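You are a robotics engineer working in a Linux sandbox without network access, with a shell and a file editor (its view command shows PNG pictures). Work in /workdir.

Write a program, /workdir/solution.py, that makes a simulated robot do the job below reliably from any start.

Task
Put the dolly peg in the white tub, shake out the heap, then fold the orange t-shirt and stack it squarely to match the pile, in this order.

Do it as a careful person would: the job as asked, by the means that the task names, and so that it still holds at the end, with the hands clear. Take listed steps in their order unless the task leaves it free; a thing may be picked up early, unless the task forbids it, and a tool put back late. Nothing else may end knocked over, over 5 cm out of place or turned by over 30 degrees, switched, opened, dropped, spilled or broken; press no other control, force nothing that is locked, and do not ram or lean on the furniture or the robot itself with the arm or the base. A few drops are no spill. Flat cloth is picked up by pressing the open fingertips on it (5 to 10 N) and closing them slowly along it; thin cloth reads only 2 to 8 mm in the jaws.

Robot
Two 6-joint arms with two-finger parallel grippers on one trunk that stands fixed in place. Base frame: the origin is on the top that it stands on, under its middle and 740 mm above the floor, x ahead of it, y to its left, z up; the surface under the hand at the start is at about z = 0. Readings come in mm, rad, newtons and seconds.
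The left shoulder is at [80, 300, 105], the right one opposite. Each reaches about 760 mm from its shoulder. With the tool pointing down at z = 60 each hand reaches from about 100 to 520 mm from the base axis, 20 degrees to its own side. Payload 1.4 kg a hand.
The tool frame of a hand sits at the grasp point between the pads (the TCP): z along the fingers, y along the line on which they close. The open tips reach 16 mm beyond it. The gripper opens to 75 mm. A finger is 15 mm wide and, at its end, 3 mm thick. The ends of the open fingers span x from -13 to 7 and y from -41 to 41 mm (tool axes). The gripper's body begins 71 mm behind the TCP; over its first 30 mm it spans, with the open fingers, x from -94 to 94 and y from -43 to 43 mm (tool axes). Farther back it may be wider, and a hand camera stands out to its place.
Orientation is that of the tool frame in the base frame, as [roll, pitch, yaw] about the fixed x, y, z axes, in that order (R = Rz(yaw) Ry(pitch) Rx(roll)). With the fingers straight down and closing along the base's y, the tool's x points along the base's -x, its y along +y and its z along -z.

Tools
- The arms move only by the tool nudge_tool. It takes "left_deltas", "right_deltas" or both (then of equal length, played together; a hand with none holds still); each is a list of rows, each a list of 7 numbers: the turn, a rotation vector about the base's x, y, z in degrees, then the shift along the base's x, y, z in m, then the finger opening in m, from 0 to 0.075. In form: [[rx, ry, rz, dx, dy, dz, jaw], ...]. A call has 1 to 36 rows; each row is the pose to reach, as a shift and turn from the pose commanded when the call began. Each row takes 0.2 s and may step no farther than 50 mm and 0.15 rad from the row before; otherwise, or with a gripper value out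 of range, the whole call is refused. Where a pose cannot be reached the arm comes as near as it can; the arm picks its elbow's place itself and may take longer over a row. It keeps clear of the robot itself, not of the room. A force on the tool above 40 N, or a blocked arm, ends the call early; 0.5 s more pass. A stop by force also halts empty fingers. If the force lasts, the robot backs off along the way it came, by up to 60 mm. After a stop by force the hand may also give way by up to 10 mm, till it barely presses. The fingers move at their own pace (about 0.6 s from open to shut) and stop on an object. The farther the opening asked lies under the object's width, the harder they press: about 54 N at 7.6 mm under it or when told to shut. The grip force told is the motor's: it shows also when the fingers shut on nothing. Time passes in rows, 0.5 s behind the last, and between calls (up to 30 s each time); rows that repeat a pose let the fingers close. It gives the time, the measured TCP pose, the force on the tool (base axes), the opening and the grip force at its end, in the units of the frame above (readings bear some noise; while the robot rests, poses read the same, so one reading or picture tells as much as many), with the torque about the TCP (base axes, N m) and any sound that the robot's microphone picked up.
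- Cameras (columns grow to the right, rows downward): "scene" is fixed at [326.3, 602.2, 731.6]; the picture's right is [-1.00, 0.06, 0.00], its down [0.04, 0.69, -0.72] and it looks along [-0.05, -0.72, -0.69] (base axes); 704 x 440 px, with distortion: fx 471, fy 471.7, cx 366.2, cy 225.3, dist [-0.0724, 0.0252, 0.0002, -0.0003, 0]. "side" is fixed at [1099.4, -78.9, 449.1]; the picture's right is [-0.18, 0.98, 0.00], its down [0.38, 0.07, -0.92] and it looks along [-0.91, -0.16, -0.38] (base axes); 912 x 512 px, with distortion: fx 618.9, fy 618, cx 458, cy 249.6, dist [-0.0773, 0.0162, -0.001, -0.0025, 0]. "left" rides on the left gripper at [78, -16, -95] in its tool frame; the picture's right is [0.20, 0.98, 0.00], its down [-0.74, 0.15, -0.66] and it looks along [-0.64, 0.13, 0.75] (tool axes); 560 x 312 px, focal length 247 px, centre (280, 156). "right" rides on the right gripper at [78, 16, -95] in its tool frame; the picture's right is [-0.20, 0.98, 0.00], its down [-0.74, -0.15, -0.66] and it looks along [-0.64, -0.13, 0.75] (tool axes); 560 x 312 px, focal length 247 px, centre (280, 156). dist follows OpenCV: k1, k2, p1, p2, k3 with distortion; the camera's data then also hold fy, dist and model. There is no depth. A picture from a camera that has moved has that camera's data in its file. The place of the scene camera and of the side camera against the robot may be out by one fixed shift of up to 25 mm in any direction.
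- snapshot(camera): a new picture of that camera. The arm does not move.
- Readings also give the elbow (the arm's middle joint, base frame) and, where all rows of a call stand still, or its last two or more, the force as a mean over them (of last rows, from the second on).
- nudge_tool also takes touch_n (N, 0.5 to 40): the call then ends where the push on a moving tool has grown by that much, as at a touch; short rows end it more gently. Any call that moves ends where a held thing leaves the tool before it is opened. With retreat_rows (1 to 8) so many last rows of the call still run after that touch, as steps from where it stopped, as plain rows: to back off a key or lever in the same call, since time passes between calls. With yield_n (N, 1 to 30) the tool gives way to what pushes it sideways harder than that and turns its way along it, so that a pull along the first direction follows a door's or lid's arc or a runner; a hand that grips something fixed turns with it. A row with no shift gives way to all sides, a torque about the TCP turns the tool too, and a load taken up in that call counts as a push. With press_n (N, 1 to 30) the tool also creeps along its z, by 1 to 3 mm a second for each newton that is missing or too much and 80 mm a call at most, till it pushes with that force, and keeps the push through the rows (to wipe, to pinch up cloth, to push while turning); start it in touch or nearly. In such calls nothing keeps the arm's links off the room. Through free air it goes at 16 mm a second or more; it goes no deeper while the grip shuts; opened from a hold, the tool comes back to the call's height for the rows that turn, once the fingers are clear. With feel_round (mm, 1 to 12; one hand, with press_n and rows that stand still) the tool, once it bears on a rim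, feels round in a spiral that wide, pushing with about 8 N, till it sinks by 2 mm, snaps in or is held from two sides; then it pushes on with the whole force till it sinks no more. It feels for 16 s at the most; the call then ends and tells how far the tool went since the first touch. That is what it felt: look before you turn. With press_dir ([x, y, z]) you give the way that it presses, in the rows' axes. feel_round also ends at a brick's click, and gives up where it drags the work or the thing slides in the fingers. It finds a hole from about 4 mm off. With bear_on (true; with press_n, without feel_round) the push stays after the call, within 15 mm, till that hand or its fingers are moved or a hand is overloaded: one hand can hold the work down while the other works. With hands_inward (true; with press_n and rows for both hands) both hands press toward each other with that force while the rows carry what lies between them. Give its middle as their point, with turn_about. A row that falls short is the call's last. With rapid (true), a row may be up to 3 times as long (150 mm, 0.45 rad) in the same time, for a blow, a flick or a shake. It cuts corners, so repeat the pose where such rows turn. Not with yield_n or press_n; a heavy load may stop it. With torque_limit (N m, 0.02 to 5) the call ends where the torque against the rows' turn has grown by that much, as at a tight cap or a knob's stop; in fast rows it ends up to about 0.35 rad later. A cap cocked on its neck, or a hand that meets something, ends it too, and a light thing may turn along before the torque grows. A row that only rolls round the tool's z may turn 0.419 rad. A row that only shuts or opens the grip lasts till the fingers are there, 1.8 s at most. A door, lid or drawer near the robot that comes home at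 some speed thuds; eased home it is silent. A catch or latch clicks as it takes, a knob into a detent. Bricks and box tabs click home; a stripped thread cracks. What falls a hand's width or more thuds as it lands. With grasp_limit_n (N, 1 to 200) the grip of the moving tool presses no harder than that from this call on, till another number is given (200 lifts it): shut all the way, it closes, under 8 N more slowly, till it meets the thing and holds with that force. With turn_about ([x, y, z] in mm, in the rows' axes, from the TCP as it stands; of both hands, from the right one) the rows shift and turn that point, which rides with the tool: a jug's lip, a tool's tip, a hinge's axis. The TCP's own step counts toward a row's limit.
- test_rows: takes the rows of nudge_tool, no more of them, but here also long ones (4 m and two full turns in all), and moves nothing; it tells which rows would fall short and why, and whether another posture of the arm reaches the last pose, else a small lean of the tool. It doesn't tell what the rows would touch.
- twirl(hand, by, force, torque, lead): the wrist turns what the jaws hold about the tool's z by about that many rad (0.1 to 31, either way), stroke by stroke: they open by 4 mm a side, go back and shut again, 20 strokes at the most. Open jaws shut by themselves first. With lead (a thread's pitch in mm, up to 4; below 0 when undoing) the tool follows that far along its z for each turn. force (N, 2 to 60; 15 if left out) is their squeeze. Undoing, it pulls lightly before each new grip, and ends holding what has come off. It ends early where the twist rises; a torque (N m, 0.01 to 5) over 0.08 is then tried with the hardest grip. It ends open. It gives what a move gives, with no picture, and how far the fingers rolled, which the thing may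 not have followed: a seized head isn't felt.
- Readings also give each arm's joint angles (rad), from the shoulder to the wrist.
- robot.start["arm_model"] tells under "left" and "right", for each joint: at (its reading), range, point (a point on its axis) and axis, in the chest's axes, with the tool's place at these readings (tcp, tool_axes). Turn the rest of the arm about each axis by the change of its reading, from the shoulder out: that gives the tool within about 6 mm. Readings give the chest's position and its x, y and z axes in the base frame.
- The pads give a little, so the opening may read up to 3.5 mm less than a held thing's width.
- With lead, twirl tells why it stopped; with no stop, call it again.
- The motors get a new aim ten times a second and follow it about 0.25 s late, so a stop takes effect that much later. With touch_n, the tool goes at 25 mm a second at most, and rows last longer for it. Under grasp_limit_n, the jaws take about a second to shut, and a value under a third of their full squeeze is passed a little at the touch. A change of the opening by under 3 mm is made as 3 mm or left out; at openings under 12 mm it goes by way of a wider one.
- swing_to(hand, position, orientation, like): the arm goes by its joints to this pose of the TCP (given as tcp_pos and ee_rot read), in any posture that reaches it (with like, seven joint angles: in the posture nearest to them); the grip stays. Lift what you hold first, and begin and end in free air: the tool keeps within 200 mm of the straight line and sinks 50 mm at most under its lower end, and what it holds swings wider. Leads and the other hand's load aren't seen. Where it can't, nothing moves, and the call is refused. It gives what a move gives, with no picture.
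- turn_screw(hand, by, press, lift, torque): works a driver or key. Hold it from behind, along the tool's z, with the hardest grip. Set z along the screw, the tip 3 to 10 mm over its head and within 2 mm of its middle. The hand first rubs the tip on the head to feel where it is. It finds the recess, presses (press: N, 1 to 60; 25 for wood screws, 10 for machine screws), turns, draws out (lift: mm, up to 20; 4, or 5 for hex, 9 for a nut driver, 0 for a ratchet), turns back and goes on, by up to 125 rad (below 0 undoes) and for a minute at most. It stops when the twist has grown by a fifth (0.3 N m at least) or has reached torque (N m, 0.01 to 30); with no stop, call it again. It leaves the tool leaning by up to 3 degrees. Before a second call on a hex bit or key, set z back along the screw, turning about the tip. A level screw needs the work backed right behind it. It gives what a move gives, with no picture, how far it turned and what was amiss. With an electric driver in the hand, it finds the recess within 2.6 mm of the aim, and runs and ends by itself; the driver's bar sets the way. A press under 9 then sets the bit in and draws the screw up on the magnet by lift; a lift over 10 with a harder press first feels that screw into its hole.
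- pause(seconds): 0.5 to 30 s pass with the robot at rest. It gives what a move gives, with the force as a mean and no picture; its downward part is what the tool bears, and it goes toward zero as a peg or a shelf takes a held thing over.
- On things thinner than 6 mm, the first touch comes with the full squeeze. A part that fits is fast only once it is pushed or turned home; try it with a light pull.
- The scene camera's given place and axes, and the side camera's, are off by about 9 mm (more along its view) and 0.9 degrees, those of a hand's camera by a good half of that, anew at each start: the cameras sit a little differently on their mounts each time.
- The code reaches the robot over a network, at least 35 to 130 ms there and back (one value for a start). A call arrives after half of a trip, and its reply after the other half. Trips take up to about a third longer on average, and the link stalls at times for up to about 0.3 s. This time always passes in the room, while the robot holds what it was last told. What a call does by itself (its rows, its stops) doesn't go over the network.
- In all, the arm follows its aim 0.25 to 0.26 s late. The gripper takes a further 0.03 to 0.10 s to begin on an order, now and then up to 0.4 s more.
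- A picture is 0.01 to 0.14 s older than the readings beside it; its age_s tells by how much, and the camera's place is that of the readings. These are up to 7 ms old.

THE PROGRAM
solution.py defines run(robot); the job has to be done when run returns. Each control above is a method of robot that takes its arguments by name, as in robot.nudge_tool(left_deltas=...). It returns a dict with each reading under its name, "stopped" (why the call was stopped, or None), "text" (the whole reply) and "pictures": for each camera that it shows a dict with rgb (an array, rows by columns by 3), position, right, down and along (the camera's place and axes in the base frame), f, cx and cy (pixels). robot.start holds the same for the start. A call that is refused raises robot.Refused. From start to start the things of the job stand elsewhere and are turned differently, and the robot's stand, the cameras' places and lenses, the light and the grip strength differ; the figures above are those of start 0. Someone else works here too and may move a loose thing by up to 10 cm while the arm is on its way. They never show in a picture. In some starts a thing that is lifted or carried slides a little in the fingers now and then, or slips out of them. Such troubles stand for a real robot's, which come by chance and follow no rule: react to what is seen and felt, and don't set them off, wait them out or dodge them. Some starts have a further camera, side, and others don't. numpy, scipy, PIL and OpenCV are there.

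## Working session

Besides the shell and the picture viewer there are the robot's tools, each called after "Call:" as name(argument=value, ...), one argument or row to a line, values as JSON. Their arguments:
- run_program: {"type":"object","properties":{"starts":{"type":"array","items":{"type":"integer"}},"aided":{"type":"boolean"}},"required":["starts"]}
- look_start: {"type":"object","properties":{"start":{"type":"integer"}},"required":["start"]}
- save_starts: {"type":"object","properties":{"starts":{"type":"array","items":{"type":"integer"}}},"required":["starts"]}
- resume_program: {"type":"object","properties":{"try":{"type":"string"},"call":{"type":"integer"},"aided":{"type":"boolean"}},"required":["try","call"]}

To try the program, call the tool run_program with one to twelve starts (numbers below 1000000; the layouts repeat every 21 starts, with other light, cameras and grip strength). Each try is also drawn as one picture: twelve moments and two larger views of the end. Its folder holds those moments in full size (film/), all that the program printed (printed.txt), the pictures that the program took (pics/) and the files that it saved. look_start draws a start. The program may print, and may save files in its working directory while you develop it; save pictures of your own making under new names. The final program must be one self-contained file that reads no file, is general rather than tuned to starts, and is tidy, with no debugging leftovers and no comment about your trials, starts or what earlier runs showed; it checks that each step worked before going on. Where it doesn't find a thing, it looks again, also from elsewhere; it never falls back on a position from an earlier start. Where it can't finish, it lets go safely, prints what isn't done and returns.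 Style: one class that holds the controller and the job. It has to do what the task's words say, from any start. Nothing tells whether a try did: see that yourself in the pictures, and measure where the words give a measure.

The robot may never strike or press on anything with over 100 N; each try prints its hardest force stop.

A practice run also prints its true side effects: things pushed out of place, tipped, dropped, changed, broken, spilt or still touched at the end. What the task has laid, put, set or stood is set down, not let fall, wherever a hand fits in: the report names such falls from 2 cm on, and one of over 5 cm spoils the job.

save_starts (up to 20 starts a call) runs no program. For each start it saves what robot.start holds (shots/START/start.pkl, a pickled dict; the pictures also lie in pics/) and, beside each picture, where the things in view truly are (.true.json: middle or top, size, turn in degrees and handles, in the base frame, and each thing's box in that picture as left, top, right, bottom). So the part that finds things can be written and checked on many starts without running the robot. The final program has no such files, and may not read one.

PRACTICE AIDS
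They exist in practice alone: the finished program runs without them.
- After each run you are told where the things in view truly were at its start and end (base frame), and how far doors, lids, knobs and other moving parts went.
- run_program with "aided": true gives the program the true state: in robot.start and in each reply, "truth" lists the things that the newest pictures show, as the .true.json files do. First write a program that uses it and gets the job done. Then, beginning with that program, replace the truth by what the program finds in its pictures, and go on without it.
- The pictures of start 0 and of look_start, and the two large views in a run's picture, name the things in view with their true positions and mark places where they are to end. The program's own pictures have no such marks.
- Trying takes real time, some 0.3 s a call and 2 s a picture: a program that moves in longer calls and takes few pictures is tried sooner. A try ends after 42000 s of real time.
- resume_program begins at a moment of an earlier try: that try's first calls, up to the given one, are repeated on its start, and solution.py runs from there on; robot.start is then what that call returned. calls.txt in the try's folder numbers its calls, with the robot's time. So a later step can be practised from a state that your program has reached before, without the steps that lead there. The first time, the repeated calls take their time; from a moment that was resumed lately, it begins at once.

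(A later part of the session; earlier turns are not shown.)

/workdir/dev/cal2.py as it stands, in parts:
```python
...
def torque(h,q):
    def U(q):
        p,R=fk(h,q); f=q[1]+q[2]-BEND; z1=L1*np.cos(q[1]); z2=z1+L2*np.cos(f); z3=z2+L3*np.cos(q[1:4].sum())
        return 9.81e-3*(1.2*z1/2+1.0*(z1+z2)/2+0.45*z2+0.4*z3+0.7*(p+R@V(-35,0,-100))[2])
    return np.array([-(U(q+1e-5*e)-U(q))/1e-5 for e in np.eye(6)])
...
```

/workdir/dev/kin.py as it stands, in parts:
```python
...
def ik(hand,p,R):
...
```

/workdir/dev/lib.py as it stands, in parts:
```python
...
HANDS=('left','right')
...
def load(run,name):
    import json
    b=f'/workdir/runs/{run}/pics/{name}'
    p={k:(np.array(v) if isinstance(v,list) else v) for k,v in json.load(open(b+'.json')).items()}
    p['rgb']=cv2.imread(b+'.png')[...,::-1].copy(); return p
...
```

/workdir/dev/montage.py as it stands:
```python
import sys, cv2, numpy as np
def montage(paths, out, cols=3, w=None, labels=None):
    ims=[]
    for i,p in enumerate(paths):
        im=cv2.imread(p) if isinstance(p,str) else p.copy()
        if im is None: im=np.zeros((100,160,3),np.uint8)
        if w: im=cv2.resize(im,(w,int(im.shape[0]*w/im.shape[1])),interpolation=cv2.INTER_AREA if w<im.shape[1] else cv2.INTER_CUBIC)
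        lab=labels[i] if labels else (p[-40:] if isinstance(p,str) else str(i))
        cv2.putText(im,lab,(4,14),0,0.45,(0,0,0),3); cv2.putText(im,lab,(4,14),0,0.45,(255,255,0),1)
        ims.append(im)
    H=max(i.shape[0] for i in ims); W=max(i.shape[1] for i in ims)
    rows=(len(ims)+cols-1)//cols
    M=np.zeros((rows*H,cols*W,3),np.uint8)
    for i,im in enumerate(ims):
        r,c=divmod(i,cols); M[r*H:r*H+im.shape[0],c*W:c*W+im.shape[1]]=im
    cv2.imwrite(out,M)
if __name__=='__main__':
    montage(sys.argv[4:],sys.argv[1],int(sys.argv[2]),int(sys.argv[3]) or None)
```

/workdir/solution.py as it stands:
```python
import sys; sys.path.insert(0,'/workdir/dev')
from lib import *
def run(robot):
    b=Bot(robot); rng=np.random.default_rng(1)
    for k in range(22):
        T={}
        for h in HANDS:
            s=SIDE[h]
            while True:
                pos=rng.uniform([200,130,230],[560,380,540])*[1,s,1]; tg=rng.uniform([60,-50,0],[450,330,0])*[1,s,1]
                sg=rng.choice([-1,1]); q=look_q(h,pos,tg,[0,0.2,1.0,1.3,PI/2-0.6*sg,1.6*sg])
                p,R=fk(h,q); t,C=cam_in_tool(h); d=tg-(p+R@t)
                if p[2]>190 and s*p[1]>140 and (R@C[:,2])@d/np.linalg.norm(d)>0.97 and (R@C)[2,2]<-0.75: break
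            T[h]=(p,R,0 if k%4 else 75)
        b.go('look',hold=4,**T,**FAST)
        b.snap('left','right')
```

View /workdir/start0/pics/000_scene.png

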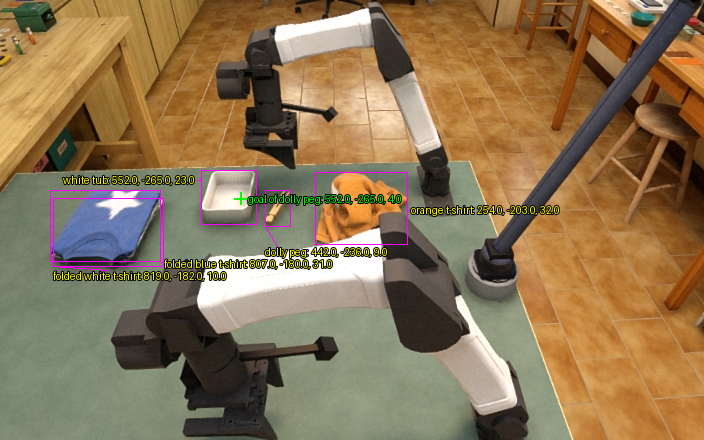

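```bash
cd /workdir; ls runs/007_start2 runs/008_start2 runs/009_start2 runs/006_start2 | tr '\n' ' '; python3 dev/montage.py view/a.png 3 520 runs/007_start2/p0*.png; python3 dev/montage.py view/b.png 3 520 runs/008_start2/p0*.png runs/009_start2/p0*.png; cat runs/009_start2/log.txt | cut -c1-170 | tail -40
```

```text
runs/006_start2: calls.txt film film.png log.txt pics printed.txt solution.py state.pkl  runs/007_start2: calls.txt film film.png log.txt p020_side.pkl p020_side.png p022_side.pkl p022_side.png p024_side.pkl p024_side.png p026_side.pkl p026_side.png p030_left.pkl p030_left.png p031_right.pkl p031_right.png p032_side.pkl p032_side.png pics printed.txt solution.py state.pkl  runs/008_start2: calls.txt film film.png log.txt p036_left.pkl p036_left.png p037_right.pkl p037_right.png p039_side.pkl p039_side.png p040_scene.pkl p040_scene.png p042_side.pkl p042_side.png p044_side.pkl p044_side.png p048_left.pkl p048_left.png p049_right.pkl p049_right.png p050_side.pkl p050_side.png pics printed.txt solution.py state.pkl  runs/009_start2: calls.txt film film.png log.txt p054_left.pkl p054_left.png p055_right.pkl p055_right.png p057_side.pkl p057_side.png p060_side.pkl p060_side.png p064_left.pkl p064_left.png p065_right.pkl p065_right.png p067_side.pkl p067_side.png p071_left.pkl p071_left.png p072_right.pkl p072_right.png p073_side.pkl p073_side.png pics printed.txt solution.py state.pkl    fit left (518,301,16) dhead,pitch,roll [0. 0. 0.] m 0.32
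   fit right (574,16,16) dhead,pitch,roll [-30.  34.   6.] m 0.15
[51] over t=89.8 real=3  |l (516,300,66) e(-2,0,0) F(-5,0,-2) w=36.4 |r (565,21,58) e(-9,5,-8) F(-7,-3,-2) w=36.7
[52] down t=91.2 real=7  |l (513,301,20) e(-5,1,12) F(4,-2,8) w=36.4 |r (575,25,23) e(1,10,15) F(-4,-2,2) w=36.4
[53] pinch t=93.2 real=23  |l (510,300,20) e(6,1,18) F(5,-1,9) w=2.8 |r (571,28,18) e(16,22,17) F(6,4,5) w=0.0
[55] snap left right
[56] fold t=96.7 real=45  |l (428,299,25) e(4,4,-3) F(6,0,2) w=2.8 |r (427,4,19) e(6,5,-9) F(4,2,3) w=0.0
[57] snap side
[58] open t=97.9 real=55  |l (423,299,26) e(0,4,-5) F(3,0,1) w=29.7 |r (430,5,22) e(9,7,-9) F(4,0,1) w=30.0
[59] up t=98.9 real=61  |l (428,299,77) e(5,4,-14) F(0,0,-1) w=29.7 |r (426,3,70) e(5,5,-21) F(0,-1,-2) w=30.0
[60] snap side
   fit left (211,272,16) dhead,pitch,roll [0. 0. 0.] m 0.52
   fit right (179,14,16) dhead,pitch,roll [0. 0. 0.] m 0.55
[61] over t=101.1 real=66  |l (213,275,66) e(2,3,0) F(3,0,1) w=35.8 |r (172,19,57) e(-7,5,-9) F(-2,-4,-2) w=36.1
[62] down t=102.4 real=71  |l (209,275,20) e(-2,3,13) F(-1,-1,16) w=35.3 |r (171,20,21) e(-8,6,13) F(-1,3,14) w=36.1
[63] pinch t=104.0 real=81  |l (224,277,19) e(-7,6,7) F(-4,-2,10) w=0.0 |r (191,20,20) e(-14,10,14) F(-5,-4,11) w=1.1
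[65] snap left right
[66] fold t=107.3 real=102  |l (295,286,25) e(-9,2,-3) F(-4,-1,0) w=0.0 |r (377,38,25) e(-7,8,-3) F(-5,-6,-1) w=1.1
[67] snap side
[68] open t=108.5 real=111  |l (299,285,27) e(-6,1,-4) F(-3,0,-1) w=30.0 |r (379,40,27) e(-5,10,-4) F(-4,-7,-1) w=30.0
[69] up t=109.5 real=117  |l (307,284,81) e(3,0,-10) F(-2,0,-2) w=30.0 |r (380,38,62) e(-5,8,-29) F(-1,0,-1) w=30.0
[70] look t=113.5 real=122  |l (342,273,334) e(2,2,-13) F(-1,-2,-3) w=0.0 |r (338,-165,345) e(2,7,-10) F(2,0,4) w=0.0
[73] snap left right side
    own (248,327,20) (430,335,24) (519,36,1) (356,30,29) neck (418,-79,3) open 0.69 top 45.0 box (292,-56,6) (569,-2,18) (468,338,2) (235,326,5)
```

View /workdir/view/a.png

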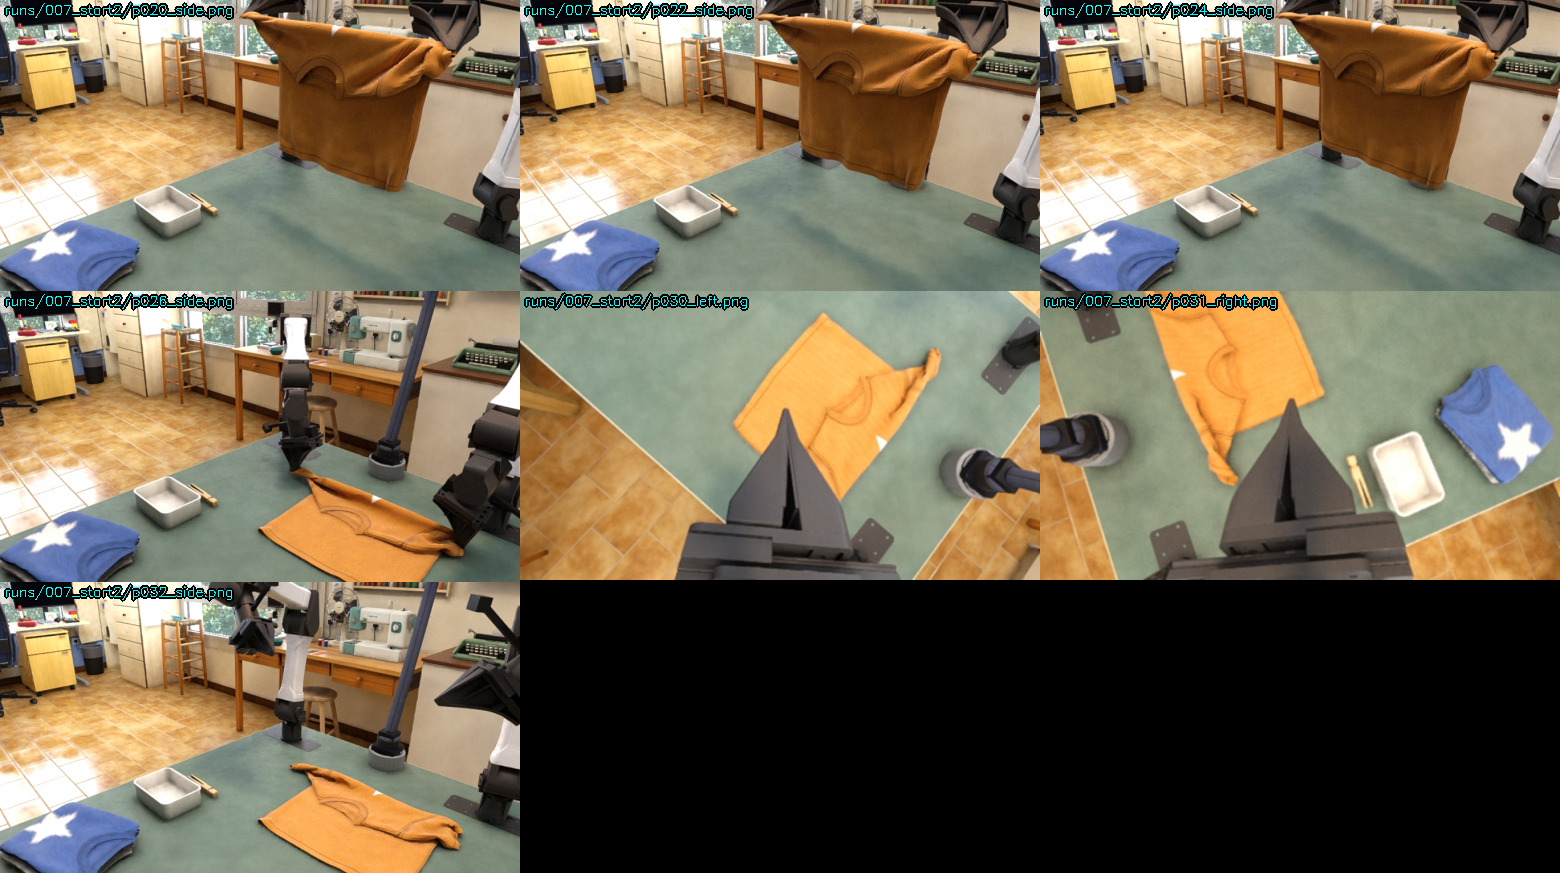

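View /workdir/view/b.png

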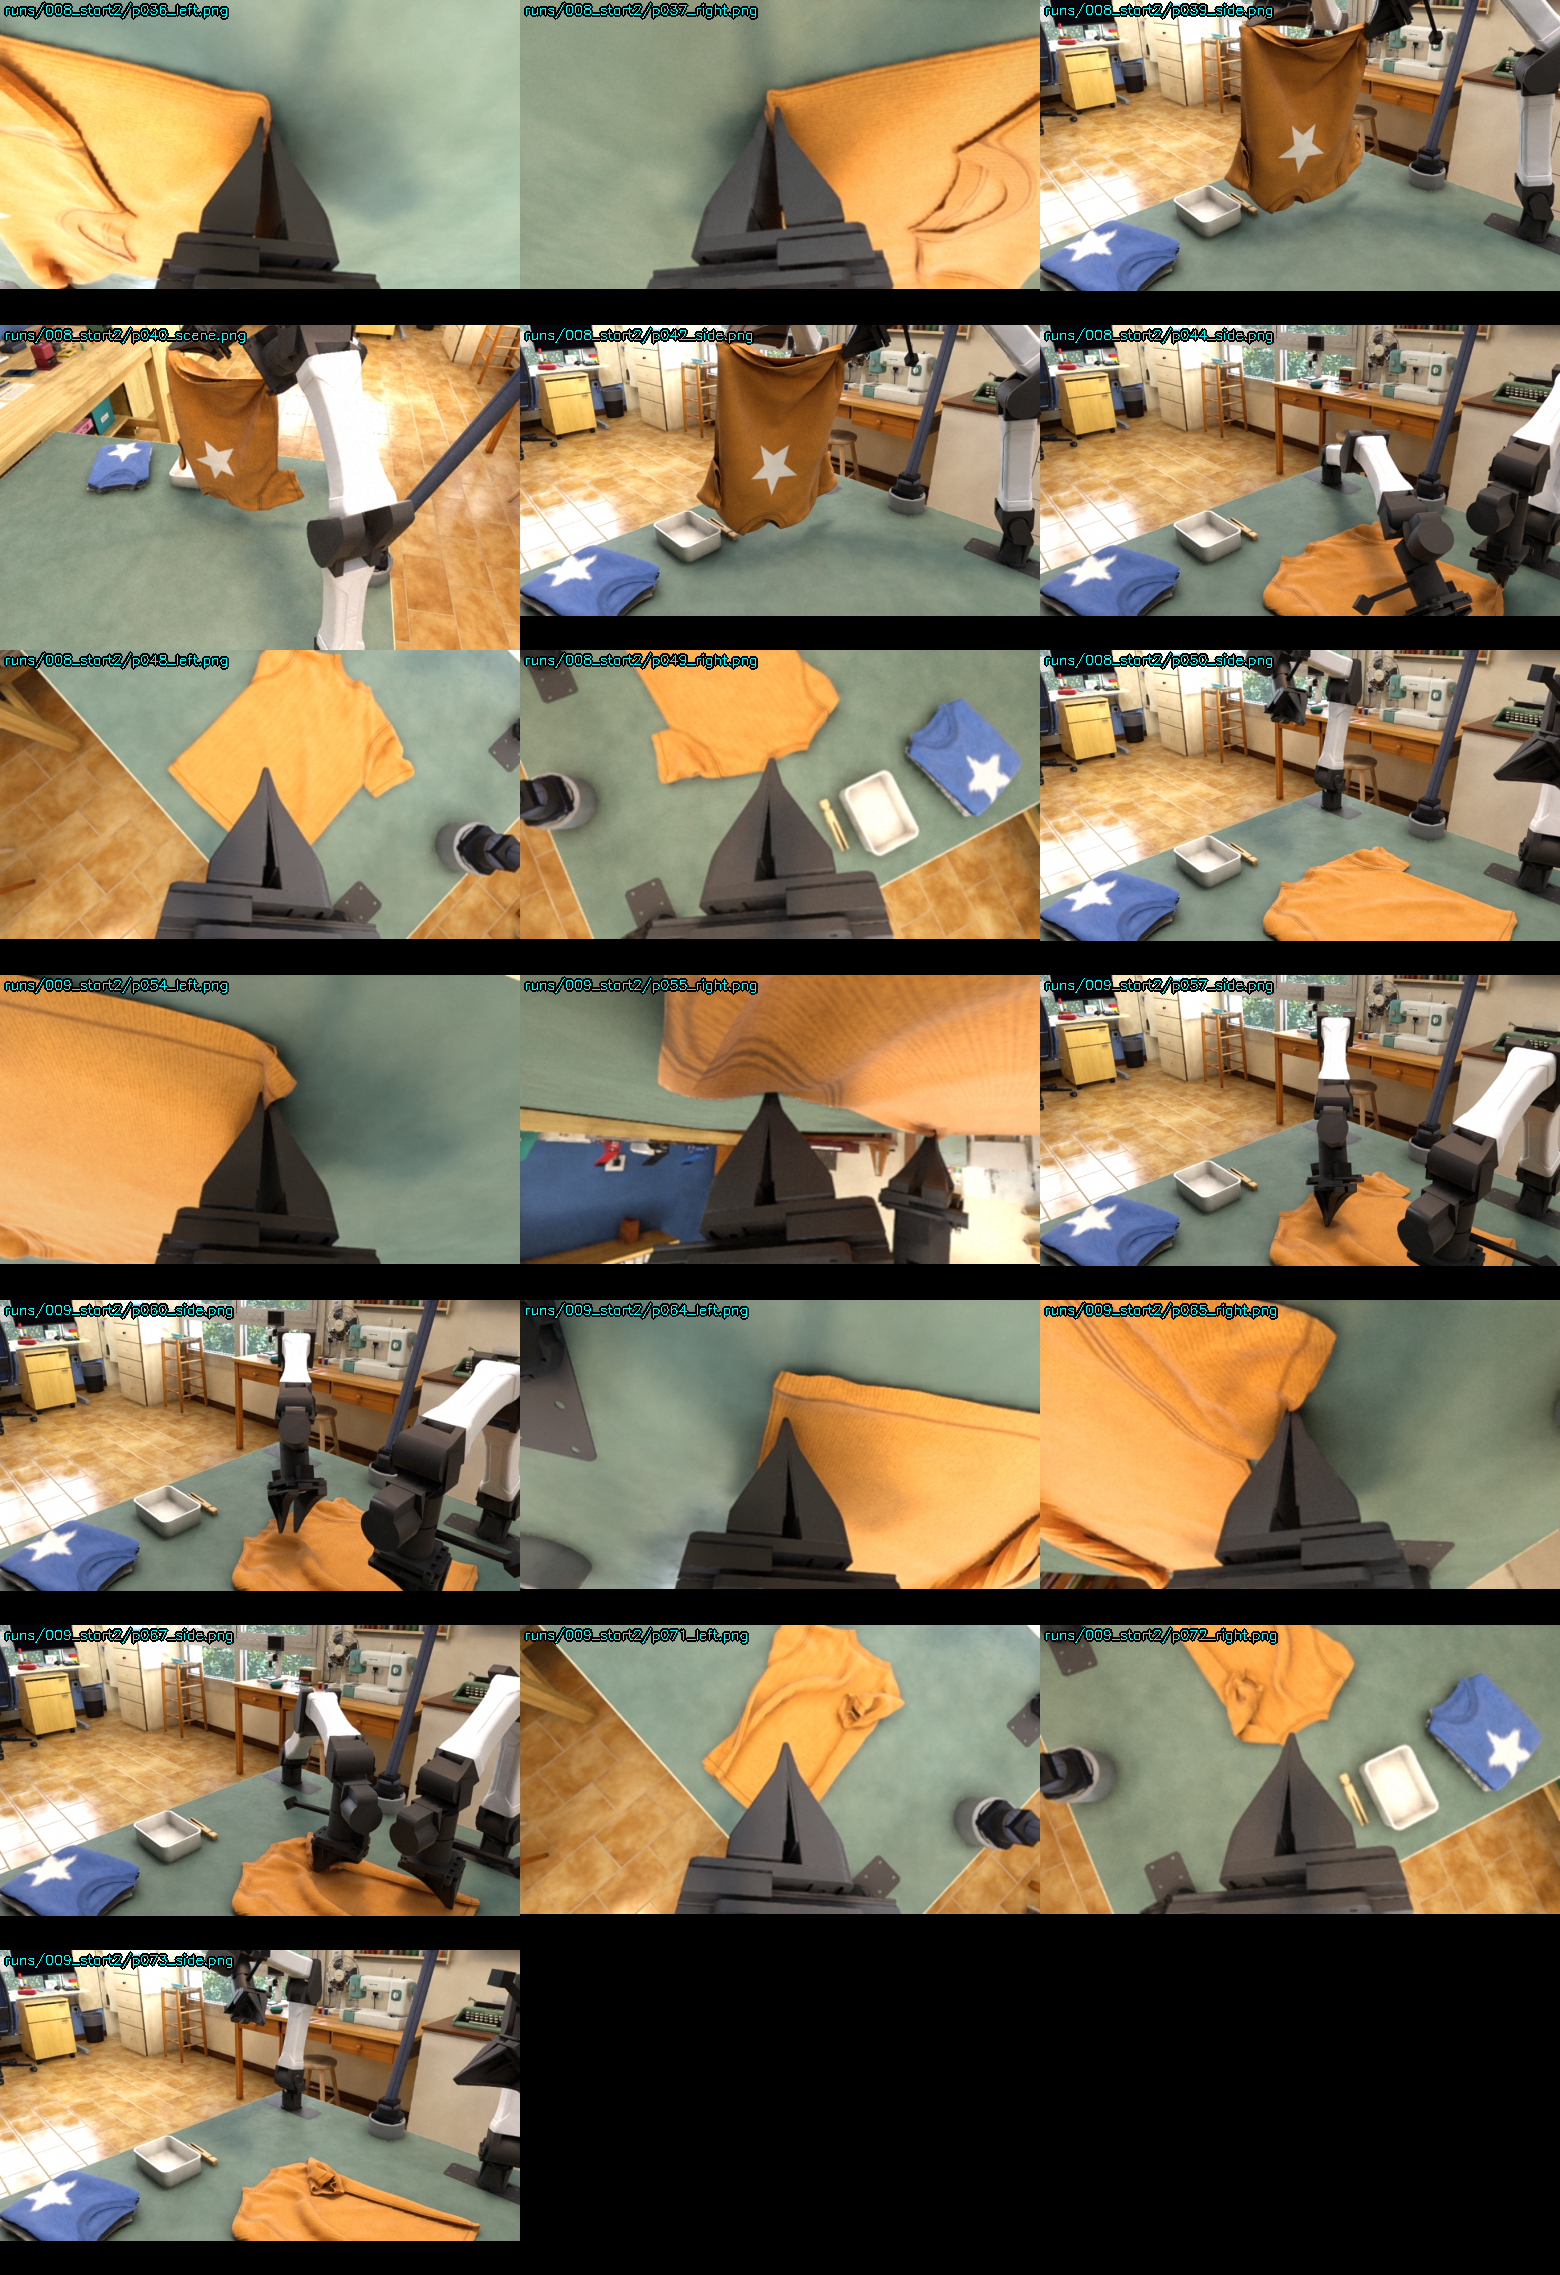

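```bash
cd /workdir; cat dev/cal2.py | head -30; cat > dev/trk.py <<'EOF'
import sys,glob; sys.path.insert(0,'/workdir/dev')
from lib import *
from cal2 import torque
for r in sorted(glob.glob('/workdir/runs/010_*')):
    st=pickle.load(open(r+'/state.pkl','rb'))
    for h in HANDS:
        Qc=[];Qm=[]
        for f in sorted(glob.glob(r+f'/p0*_{h}.pkl')):
            p=pickle.load(open(f,'rb')); n=int(f.split('/')[-1][1:4]); Qc.append(ik(h,*st[n][0][h])); Qm.append(np.delete(p['q'][h],2))
        Qc=np.array(Qc);Qm=np.array(Qm); e=np.degrees(Qm-Qc)[1:]; d=np.diff(Qc,axis=0); T=np.array([torque(h,q) for q in Qc])[1:]
        out=''
        for j in range(6):
            A=np.c_[np.tanh(d[:,j]/0.04),T[:,j] if j else 0*T[:,j],np.ones(len(e))]; c=np.linalg.lstsq(A,e[:,j],rcond=None)[0]
            out+=' | %5.2f %5.2f %5.2f (%.2f)'%(*c,np.std(e[:,j]-A@c))
        print(r[-7:],h[0],out)
EOF
python3 dev/trk.py
```

```text
import sys; sys.path.insert(0,'/workdir/dev')
from cal import *
D=pickle.load(open('/workdir/dev/cal.pkl','rb'))
def Q(p): return np.delete(np.array(p['q'][p['cam']]),2)
def frame(p):
    return np.array(p['position']),np.stack([p['right'],p['down'],p['along']],1)
def lineres(c,C,p,T):
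    out=[]
    for li,u,v,n,sd in p['edges']:
        A=[V(0,T[0],0),V(0,T[1],0),V(T[2],0,0)][li]; d=[V(1,0,0),V(1,0,0),V(0,1,0)][li]
        l=C.T@np.cross(A-c,d); l/=np.hypot(l[0],l[1]); out.append(l@V(u-280,v-156,247))
    return out
def axes(h,q):
    out=[]
    for i in range(6):
        e=np.zeros(6); e[i]=1e-5; p0,R0=fk(h,q); p1,R1=fk(h,q+e); out.append((Rot.from_matrix(R1@R0.T).as_rotvec()/1e-5,(p1-p0)/1e-5))
    return out
def torque(h,q):
    def U(q):
        p,R=fk(h,q); f=q[1]+q[2]-BEND; z1=L1*np.cos(q[1]); z2=z1+L2*np.cos(f); z3=z2+L3*np.cos(q[1:4].sum())
        return 9.81e-3*(1.2*z1/2+1.0*(z1+z2)/2+0.45*z2+0.4*z3+0.7*(p+R@V(-35,0,-100))[2])
    return np.array([-(U(q+1e-5*e)-U(q))/1e-5 for e in np.eye(6)])
def model(p,x,mode):
    h=p['cam']; q=Q(p); c,C=frame(p); p0,R0=fk(h,q); dq=x[6:12].copy()
    if 'tau' not in p: p['tau']=torque(h,q)
    if mode>=1: dq=dq+x[12:18]*p['tau']/V(1,5,4,1.2,0.6,0.2)
    if mode>=2: dq=dq+x[18:24]*np.tanh(p['tau']/V(1,.2,.2,.05,.05,.03))
    p1,R1=fk(h,q+dq)
    t=R0.T@(c-p0)+x[3:6]; K=Rot.from_rotvec(x[:3]).as_matrix()@R0.T@C
    return p1+R1@t,R1@K
start19 l  | -0.33  0.00 -0.00 (0.50) | -0.83  0.14 -0.56 (0.49) | -0.90 -0.25  1.24 (0.57) | -0.05 -0.28  0.20 (0.87) | -1.04  0.93  0.04 (0.19) | -1.03  2.65  0.08 (0.85)
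start19 r  | -0.45  0.00 -0.10 (0.54) | -0.61  0.03 -0.06 (0.49) | -0.87 -0.29  1.47 (0.61) | -0.16 -0.38  0.25 (0.56) | -1.14  0.20 -0.01 (0.38) | -0.67  9.75 -0.19 (0.80)
_start2 l  | -0.16  0.00  0.02 (0.30) | -0.85  0.05 -0.24 (0.43) | -1.07  1.58 -7.79 (0.50) | -0.58  1.15  0.22 (0.65) | -0.99  0.86  0.08 (0.18) | -1.23  8.02  0.55 (1.14)
_start2 r  | -0.30  0.00  0.02 (0.17) | -0.76  0.02 -0.06 (0.37) | -1.21 -0.06  0.61 (0.48) | -0.28 -0.35  0.16 (0.49) | -0.83  0.19  0.06 (0.24) | -0.46 25.55 -0.19 (0.37)
_start7 l  | -0.42  0.00  0.01 (0.27) | -0.81  0.16 -0.82 (0.50) | -0.81 -0.96  4.96 (0.50) |  0.31  0.20  0.15 (0.37) | -1.07  0.96 -0.02 (0.18) | -0.95 -5.64  0.03 (0.38)
_start7 r  | -0.43  0.00 -0.17 (0.23) | -0.73  0.03  0.11 (0.39) | -0.85 -0.16  0.61 (0.46) |  0.11  0.61  0.22 (0.58) | -0.99  0.49 -0.04 (0.32) | -0.97 -5.86 -0.41 (0.48)
_start8 l  | -0.21  0.00 -0.07 (0.33) | -0.85  0.12 -0.61 (0.63) | -0.78 -0.41  2.21 (0.45) | -0.51 -0.26 -0.02 (0.45) | -1.13  0.85  0.02 (0.12) | -0.91  9.50 -0.05 (0.58)
_start8 r  | -0.36  0.00 -0.06 (0.26) | -0.56  0.05 -0.18 (0.46) | -0.99 -0.72  3.78 (0.48) | -0.57  0.81 -0.50 (1.33) | -0.92  0.55 -0.02 (0.30) | -0.28 18.74 -0.07 (0.86)
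```

```bash
cd /workdir; python3 - <<'EOF'
import sys,json; sys.path.insert(0,'dev')
from lib import *
for k in range(0,40,3):
    s=pickle.load(open(f'shots/{k}/start.pkl','rb')); p=s['pictures']['left']; r=s['pictures']['right']
    R=Rot.from_euler('xyz',s['left_ee_rot']).as_matrix()
    T=json.load(open(f'shots/{k}/pics/000_scene.true.json'))['things']
    print(k,s['chest position'],p['f'],p['cx'],p['cy'],r['f'],p['rgb'].shape,'dist' in p,R.T@(np.array(p['position'])-s['left_tcp_pos']),s['left_tcp_pos'],[ (t['name'][-8:],t['centre'][2]) for t in T if 'centre' in t][:3])
print(list(s), list(p))
s=pickle.load(open('shots/0/start.pkl','rb'))
for h in HANDS:
    p=s['pictures'][h]; R=Rot.from_euler('xyz',s[h+'_ee_rot']).as_matrix(); np.set_printoptions(precision=4)
    print(R.T@(np.array(p['position'])-s[h+'_tcp_pos']),R.T@np.stack([p['right'],p['down'],p['along']],1))
EOF
cat dev/montage.py; cat runs/006_start2/solution.py; cat runs/008_start2/solution.py
```

```text
0 [-0.2, 0.2, 105.2] 247.0 280.0 156.0 247.0 (312, 560, 3) False [ 77.37 -16.22 -94.31] [397.8, 293.3, 104.2] [('olly peg', 9.0), (' t-shirt', 32.0), ('hite tub', 23.0)]
3 [-0.2, 0.1, 105.1] 247.0 280.0 156.0 247.0 (312, 560, 3) False [ 78.51 -16.47 -94.66] [397.5, 293.6, 113.6] [('olly peg', 9.0), (' t-shirt', 32.0), ('hite tub', 23.0)]
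6 [0.0, -0.1, 105.0] 247.0 280.0 156.0 247.0 (312, 560, 3) False [ 77.34 -16.15 -94.87] [398.4, 292.6, 116.1] [('olly peg', 9.0), (' t-shirt', 32.0), ('hite tub', 23.0)]
9 [-0.0, 0.2, 105.0] 247.0 280.0 156.0 247.0 (312, 560, 3) False [ 78.25 -15.86 -94.85] [397.7, 293.0, 113.0] [('olly peg', 9.0), (' t-shirt', 32.0), ('hite tub', 23.0)]
12 [0.1, 0.1, 105.0] 247.0 280.0 156.0 247.0 (312, 560, 3) False [ 78.06 -15.69 -95.01] [398.0, 293.5, 113.8] [('olly peg', 9.0), (' t-shirt', 32.0), ('hite tub', 23.0)]
15 [-0.2, 0.0, 105.1] 247.0 280.0 156.0 247.0 (312, 560, 3) False [ 78.36 -16.89 -94.83] [397.4, 294.5, 113.1] [('olly peg', 9.0), (' t-shirt', 32.0), ('hite tub', 23.0)]
18 [-0.1, -0.0, 105.0] 247.0 280.0 156.0 247.0 (312, 560, 3) False [ 77.12 -16.58 -94.99] [397.0, 293.4, 113.0] [('olly peg', 9.0), (' t-shirt', 32.0), ('hite tub', 23.0)]
21 [0.1, -0.0, 105.0] 247.0 280.0 156.0 247.0 (312, 560, 3) False [ 78.38 -16.21 -94.68] [397.7, 293.2, 104.2] [('olly peg', 9.0), (' t-shirt', 32.0), ('hite tub', 23.0)]
24 [0.1, -0.0, 104.9] 247.0 280.0 156.0 247.0 (312, 560, 3) False [ 77.51 -16.48 -94.36] [397.4, 293.8, 113.7] [('olly peg', 9.0), (' t-shirt', 32.0), ('hite tub', 23.0)]
27 [-0.1, 0.0, 105.0] 247.0 280.0 156.0 247.0 (312, 560, 3) False [ 78.34 -15.95 -94.76] [398.1, 292.5, 116.1] [('olly peg', 9.0), (' t-shirt', 32.0), ('hite tub', 23.0)]
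30 [-0.1, 0.2, 104.9] 247.0 280.0 156.0 247.0 (312, 560, 3) False [ 77.24 -16.04 -94.85] [397.6, 293.0, 113.0] [('olly peg', 9.0), (' t-shirt', 32.0), ('hite tub', 23.0)]
33 [-0.1, -0.1, 105.1] 247.0 280.0 156.0 247.0 (312, 560, 3) False [ 78.09 -15.53 -94.91] [397.9, 293.4, 114.1] [('olly peg', 9.0), (' t-shirt', 32.0), ('hite tub', 23.0)]
36 [-0.1, 0.1, 105.0] 247.0 280.0 156.0 247.0 (312, 560, 3) False [ 78.16 -16.98 -94.62] [397.4, 294.6, 112.9] [('olly peg', 9.0), (' t-shirt', 32.0), ('hite tub', 23.0)]
39 [-0.0, -0.1, 105.0] 247.0 280.0 156.0 247.0 (312, 560, 3) False [ 77.99 -16.43 -95.01] [397.3, 293.5, 113.1] [('olly peg', 9.0), (' t-shirt', 32.0), ('hite tub', 23.0)]
['stopped', 'text', 'time_s', 'left_tcp_pos', 'left_ee_rot', 'left_contact_force', 'left_wrist_torque', 'left_grip_width', 'left_gripper_force', 'left_joint angles', 'left_elbow', 'right_tcp_pos', 'right_ee_rot', 'right_contact_force', 'right_wrist_torque', 'right_grip_width', 'right_gripper_force', 'right_joint angles', 'right_elbow', 'chest position', 'chest axes', 'pictures', 'arm_model'] ['position', 'right', 'down', 'along', 'f', 'cx', 'cy', 'age_s', 'rgb']
[ 77.3743 -16.2172 -94.3132] [[ 0.2032 -0.7376 -0.644 ]
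 [ 0.9791  0.1536  0.1331]
 [ 0.0008 -0.6575  0.7534]]
[ 77.6504  15.0399 -94.9981] [[-0.2027 -0.739  -0.6424]
 [ 0.9793 -0.1526 -0.1335]
 [ 0.0007 -0.6561  0.7546]]
import sys, cv2, numpy as np
def montage(paths, out, cols=3, w=None, labels=None):
    ims=[]
    for i,p in enumerate(paths):
        im=cv2.imread(p) if isinstance(p,str) else p.copy()
        if im is None: im=np.zeros((100,160,3),np.uint8)
        if w: im=cv2.resize(im,(w,int(im.shape[0]*w/im.shape[1])),interpolation=cv2.INTER_AREA if w<im.shape[1] else cv2.INTER_CUBIC)
        lab=labels[i] if labels else (p[-40:] if isinstance(p,str) else str(i))
        cv2.putText(im,lab,(4,14),0,0.45,(0,0,0),3); cv2.putText(im,lab,(4,14),0,0.45,(255,255,0),1)
        ims.append(im)
    H=max(i.shape[0] for i in ims); W=max(i.shape[1] for i in ims)
    rows=(len(ims)+cols-1)//cols
    M=np.zeros((rows*H,cols*W,3),np.uint8)
    for i,im in enumerate(ims):
        r,c=divmod(i,cols); M[r*H:r*H+im.shape[0],c*W:c*W+im.shape[1]]=im
    cv2.imwrite(out,M)
if __name__=='__main__':
    montage(sys.argv[4:],sys.argv[1],int(sys.argv[2]),int(sys.argv[3]) or None)
import sys; sys.path.insert(0,'/workdir/dev')
from lib import *
def pinch(b,h,xy,head,mode,opening=50):
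    p=np.array([*xy,14.]); R=fit(h,p,head)
    up=p+[0,0,90]
    b.go('over',joint=True,**{h:(up,fit(h,up,head),opening)})
    if mode==0:
        b.go('down',joint=True,**{h:(p+[0,0,8],R)})
        b.go('pinch',n=1,kw=dict(press_n=6),hold=3,**{h:(None,None)})
        b.go('pinch',n=5,kw=dict(press_n=6),hold=2,**{h:(None,None,0)})
    else:
        b.go('down',joint=True,hold=1,**{h:(p+[0,0,-10],R)})
        b.go('pinch',n=4,hold=1,**{h:(None,None,0)})
def run(robot):
    b=Bot(robot); k=startno(); mode=int(k>=2)
    A=k in (0,2)
    p=np.array([300,-330,220.]); b.go(joint=True,right=(p,down('right',p,0.5)))
    pinch(b,'left',(318,-135) if A else (318,-148),np.radians(60),mode)
    p=np.array([400,30,70.]); R=fit('left',p,np.radians(60))
    b.go('drag',joint=True,left=[(b.cmd['left'][0]+[5,20,40],None),(p,R)])
    b.go(joint=True,right=fk('right',look_q('right',(300,-280,430),(300,-200,0))))
    b.snap('right','scene'); t=b.shirt()
    c=np.array(t['own_corners'][2 if A else 3],float)[:2]; d=np.array(t['centre'][:2])-c; d/=np.linalg.norm(d)
    pinch(b,'right',c+15*d,np.arctan2(-d[1],-d[0]),mode)
    b.snap('right','left')
    pl=np.array([330,210,450.]); pr=pl*[1,-1,1]
    Rl=fit('left',pl,PI/2,w=(2,1,.3)); Rr=fit('right',pr,-PI/2,w=(2,1,.3))
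    b.go('lift',joint=True,left=(pl,Rl),right=(pr,Rr),hold=2)
    b.snap('right','left','scene','side'); b.shirt()
import sys; sys.path.insert(0,'/workdir/dev')
from lib import *
def run(robot):
    b=Bot(robot,('007_start2',32))
    pinch(b,{'left':((417,226),np.radians(93)),'right':((431,-48),np.radians(-87))})
    b.snap('left','right')
    carry(b,'lift',[((400,90,100),93,135),((330,60,280),93,135),((350,0,440),100,135),((360,-110,450),160,135)])
    b.snap('side','scene'); b.shirt()
    paths={h:[(b.cmd[h][0]+d,b.cmd[h][1],0) for d in ([0,0,0],[0,40,-40],[0,0,0],[0,40,-40],[0,0,0],[0,0,0])] for h in HANDS}
    b.play(paths,'shake',rapid=True)
    b.snap('side'); b.shirt()
    carry(b,'lay',[((360,-90,380),170,135),((360,20,260),180,135),((360,150,130),180,135),((360,250,50),180,135),((360,290,30),180,135)])
    b.snap('side'); b.shirt()
    release(b,HANDS)
    survey(b,'side')
```

```bash
cd /workdir; python3 dev/cal3.py 2>&1 | cut -c1-200; python3 dev/montage.py view/a.png 4 400 runs/010_start19/p00[2-9]*.png runs/010_start8/p00[2-9]*.png runs/010_start7/p00[2-6]*.png
```

```text
('start19', 'left') rms 0.36 med 0.17 [ 0.1 -0.2  0.1] [-4. -5.  1.] [-0.2 -0.5 -0.   0.6 -0.8  1.6] []
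('start19', 'right') rms 0.65 med 0.29 [-0.   0.1  0.1] [-12.  -3.  -1.] [ 0.1 -0.1 -0.4  0.2  0.   1.8] [(2, 0, 15, -1.8), (3, 1, 33, -1.5), (7, 0, 23, -2.1)]
('_start2', 'left') rms 0.45 med 0.28 [-0.2 -0.1  0.2] [ 4. -5. -9.] [-0.5 -0.  -0.   4.2 -0.1 -1.2] []
('_start2', 'right') rms 0.87 med 0.40 [-0.2 -0.5 -0.1] [ 0.  2. -9.] [ 1.4  0.3 -1.5  0.3  2.1 -1.1] [(2, 0, 63, -1.7), (3, 1, 40, -2.2), (3, 1, 40, -2.2), (5, 1, 58, -2.3), (6, 1, 33, 1.8), (11, 2, 
('_start7', 'left') rms 0.47 med 0.23 [ 0.2 -0.2  0.1] [-0. -2. -5.] [ 0.5 -0.6  0.1  1.5  1.4 -1.1] [(2, 0, 64, 2.1)]
('_start7', 'right') rms 1.20 med 0.31 [ 0.2 -0.2  0.1] [-10.  -1.   6.] [-0.7  0.1  0.2  1.4 -1.9  2.4] [(0, 1, 52, 2.8), (5, 1, 54, -2.1), (6, 1, 47, 3.3), (7, 0, 25, -1.8), (7, 0, 25, -2.5), (8, 0,
('_start8', 'left') rms 0.52 med 0.21 [ 0.1 -0.6 -0.2] [ 2.  2. -9.] [-0.8 -0.7  0.3 -0.8 -0.7  2.3] [(9, 0, 19, 1.9), (9, 0, 19, 2.1)]
('_start8', 'right') rms 0.94 med 0.30 [0.6 0.  0.1] [-7.  2.  3.] [ 1.2 -0.1 -1.1 -1.8  1.2  2.7] [(2, 0, 77, -2.0), (3, 1, 34, -2.0), (7, 0, 39, 2.1), (7, 2, 60, -4.5), (11, 0, 28, -2.2), (11, 0, 28
['_start2', '_start7', '_start8', 'start19'] [[-419.34  397.13  -58.3     0.65]
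 [-411.92  400.92  -61.66   -0.34]
 [-415.44  394.4   -46.05    0.62]
 [-417.87  395.69  -55.3     0.01]]
sag [ 0.   -0.17  1.22  0.12 -0.45  0.3 ] play [ 0.    0.22 -1.75  0.02  0.09 -0.15] [0.83 0.17 5.04]
```

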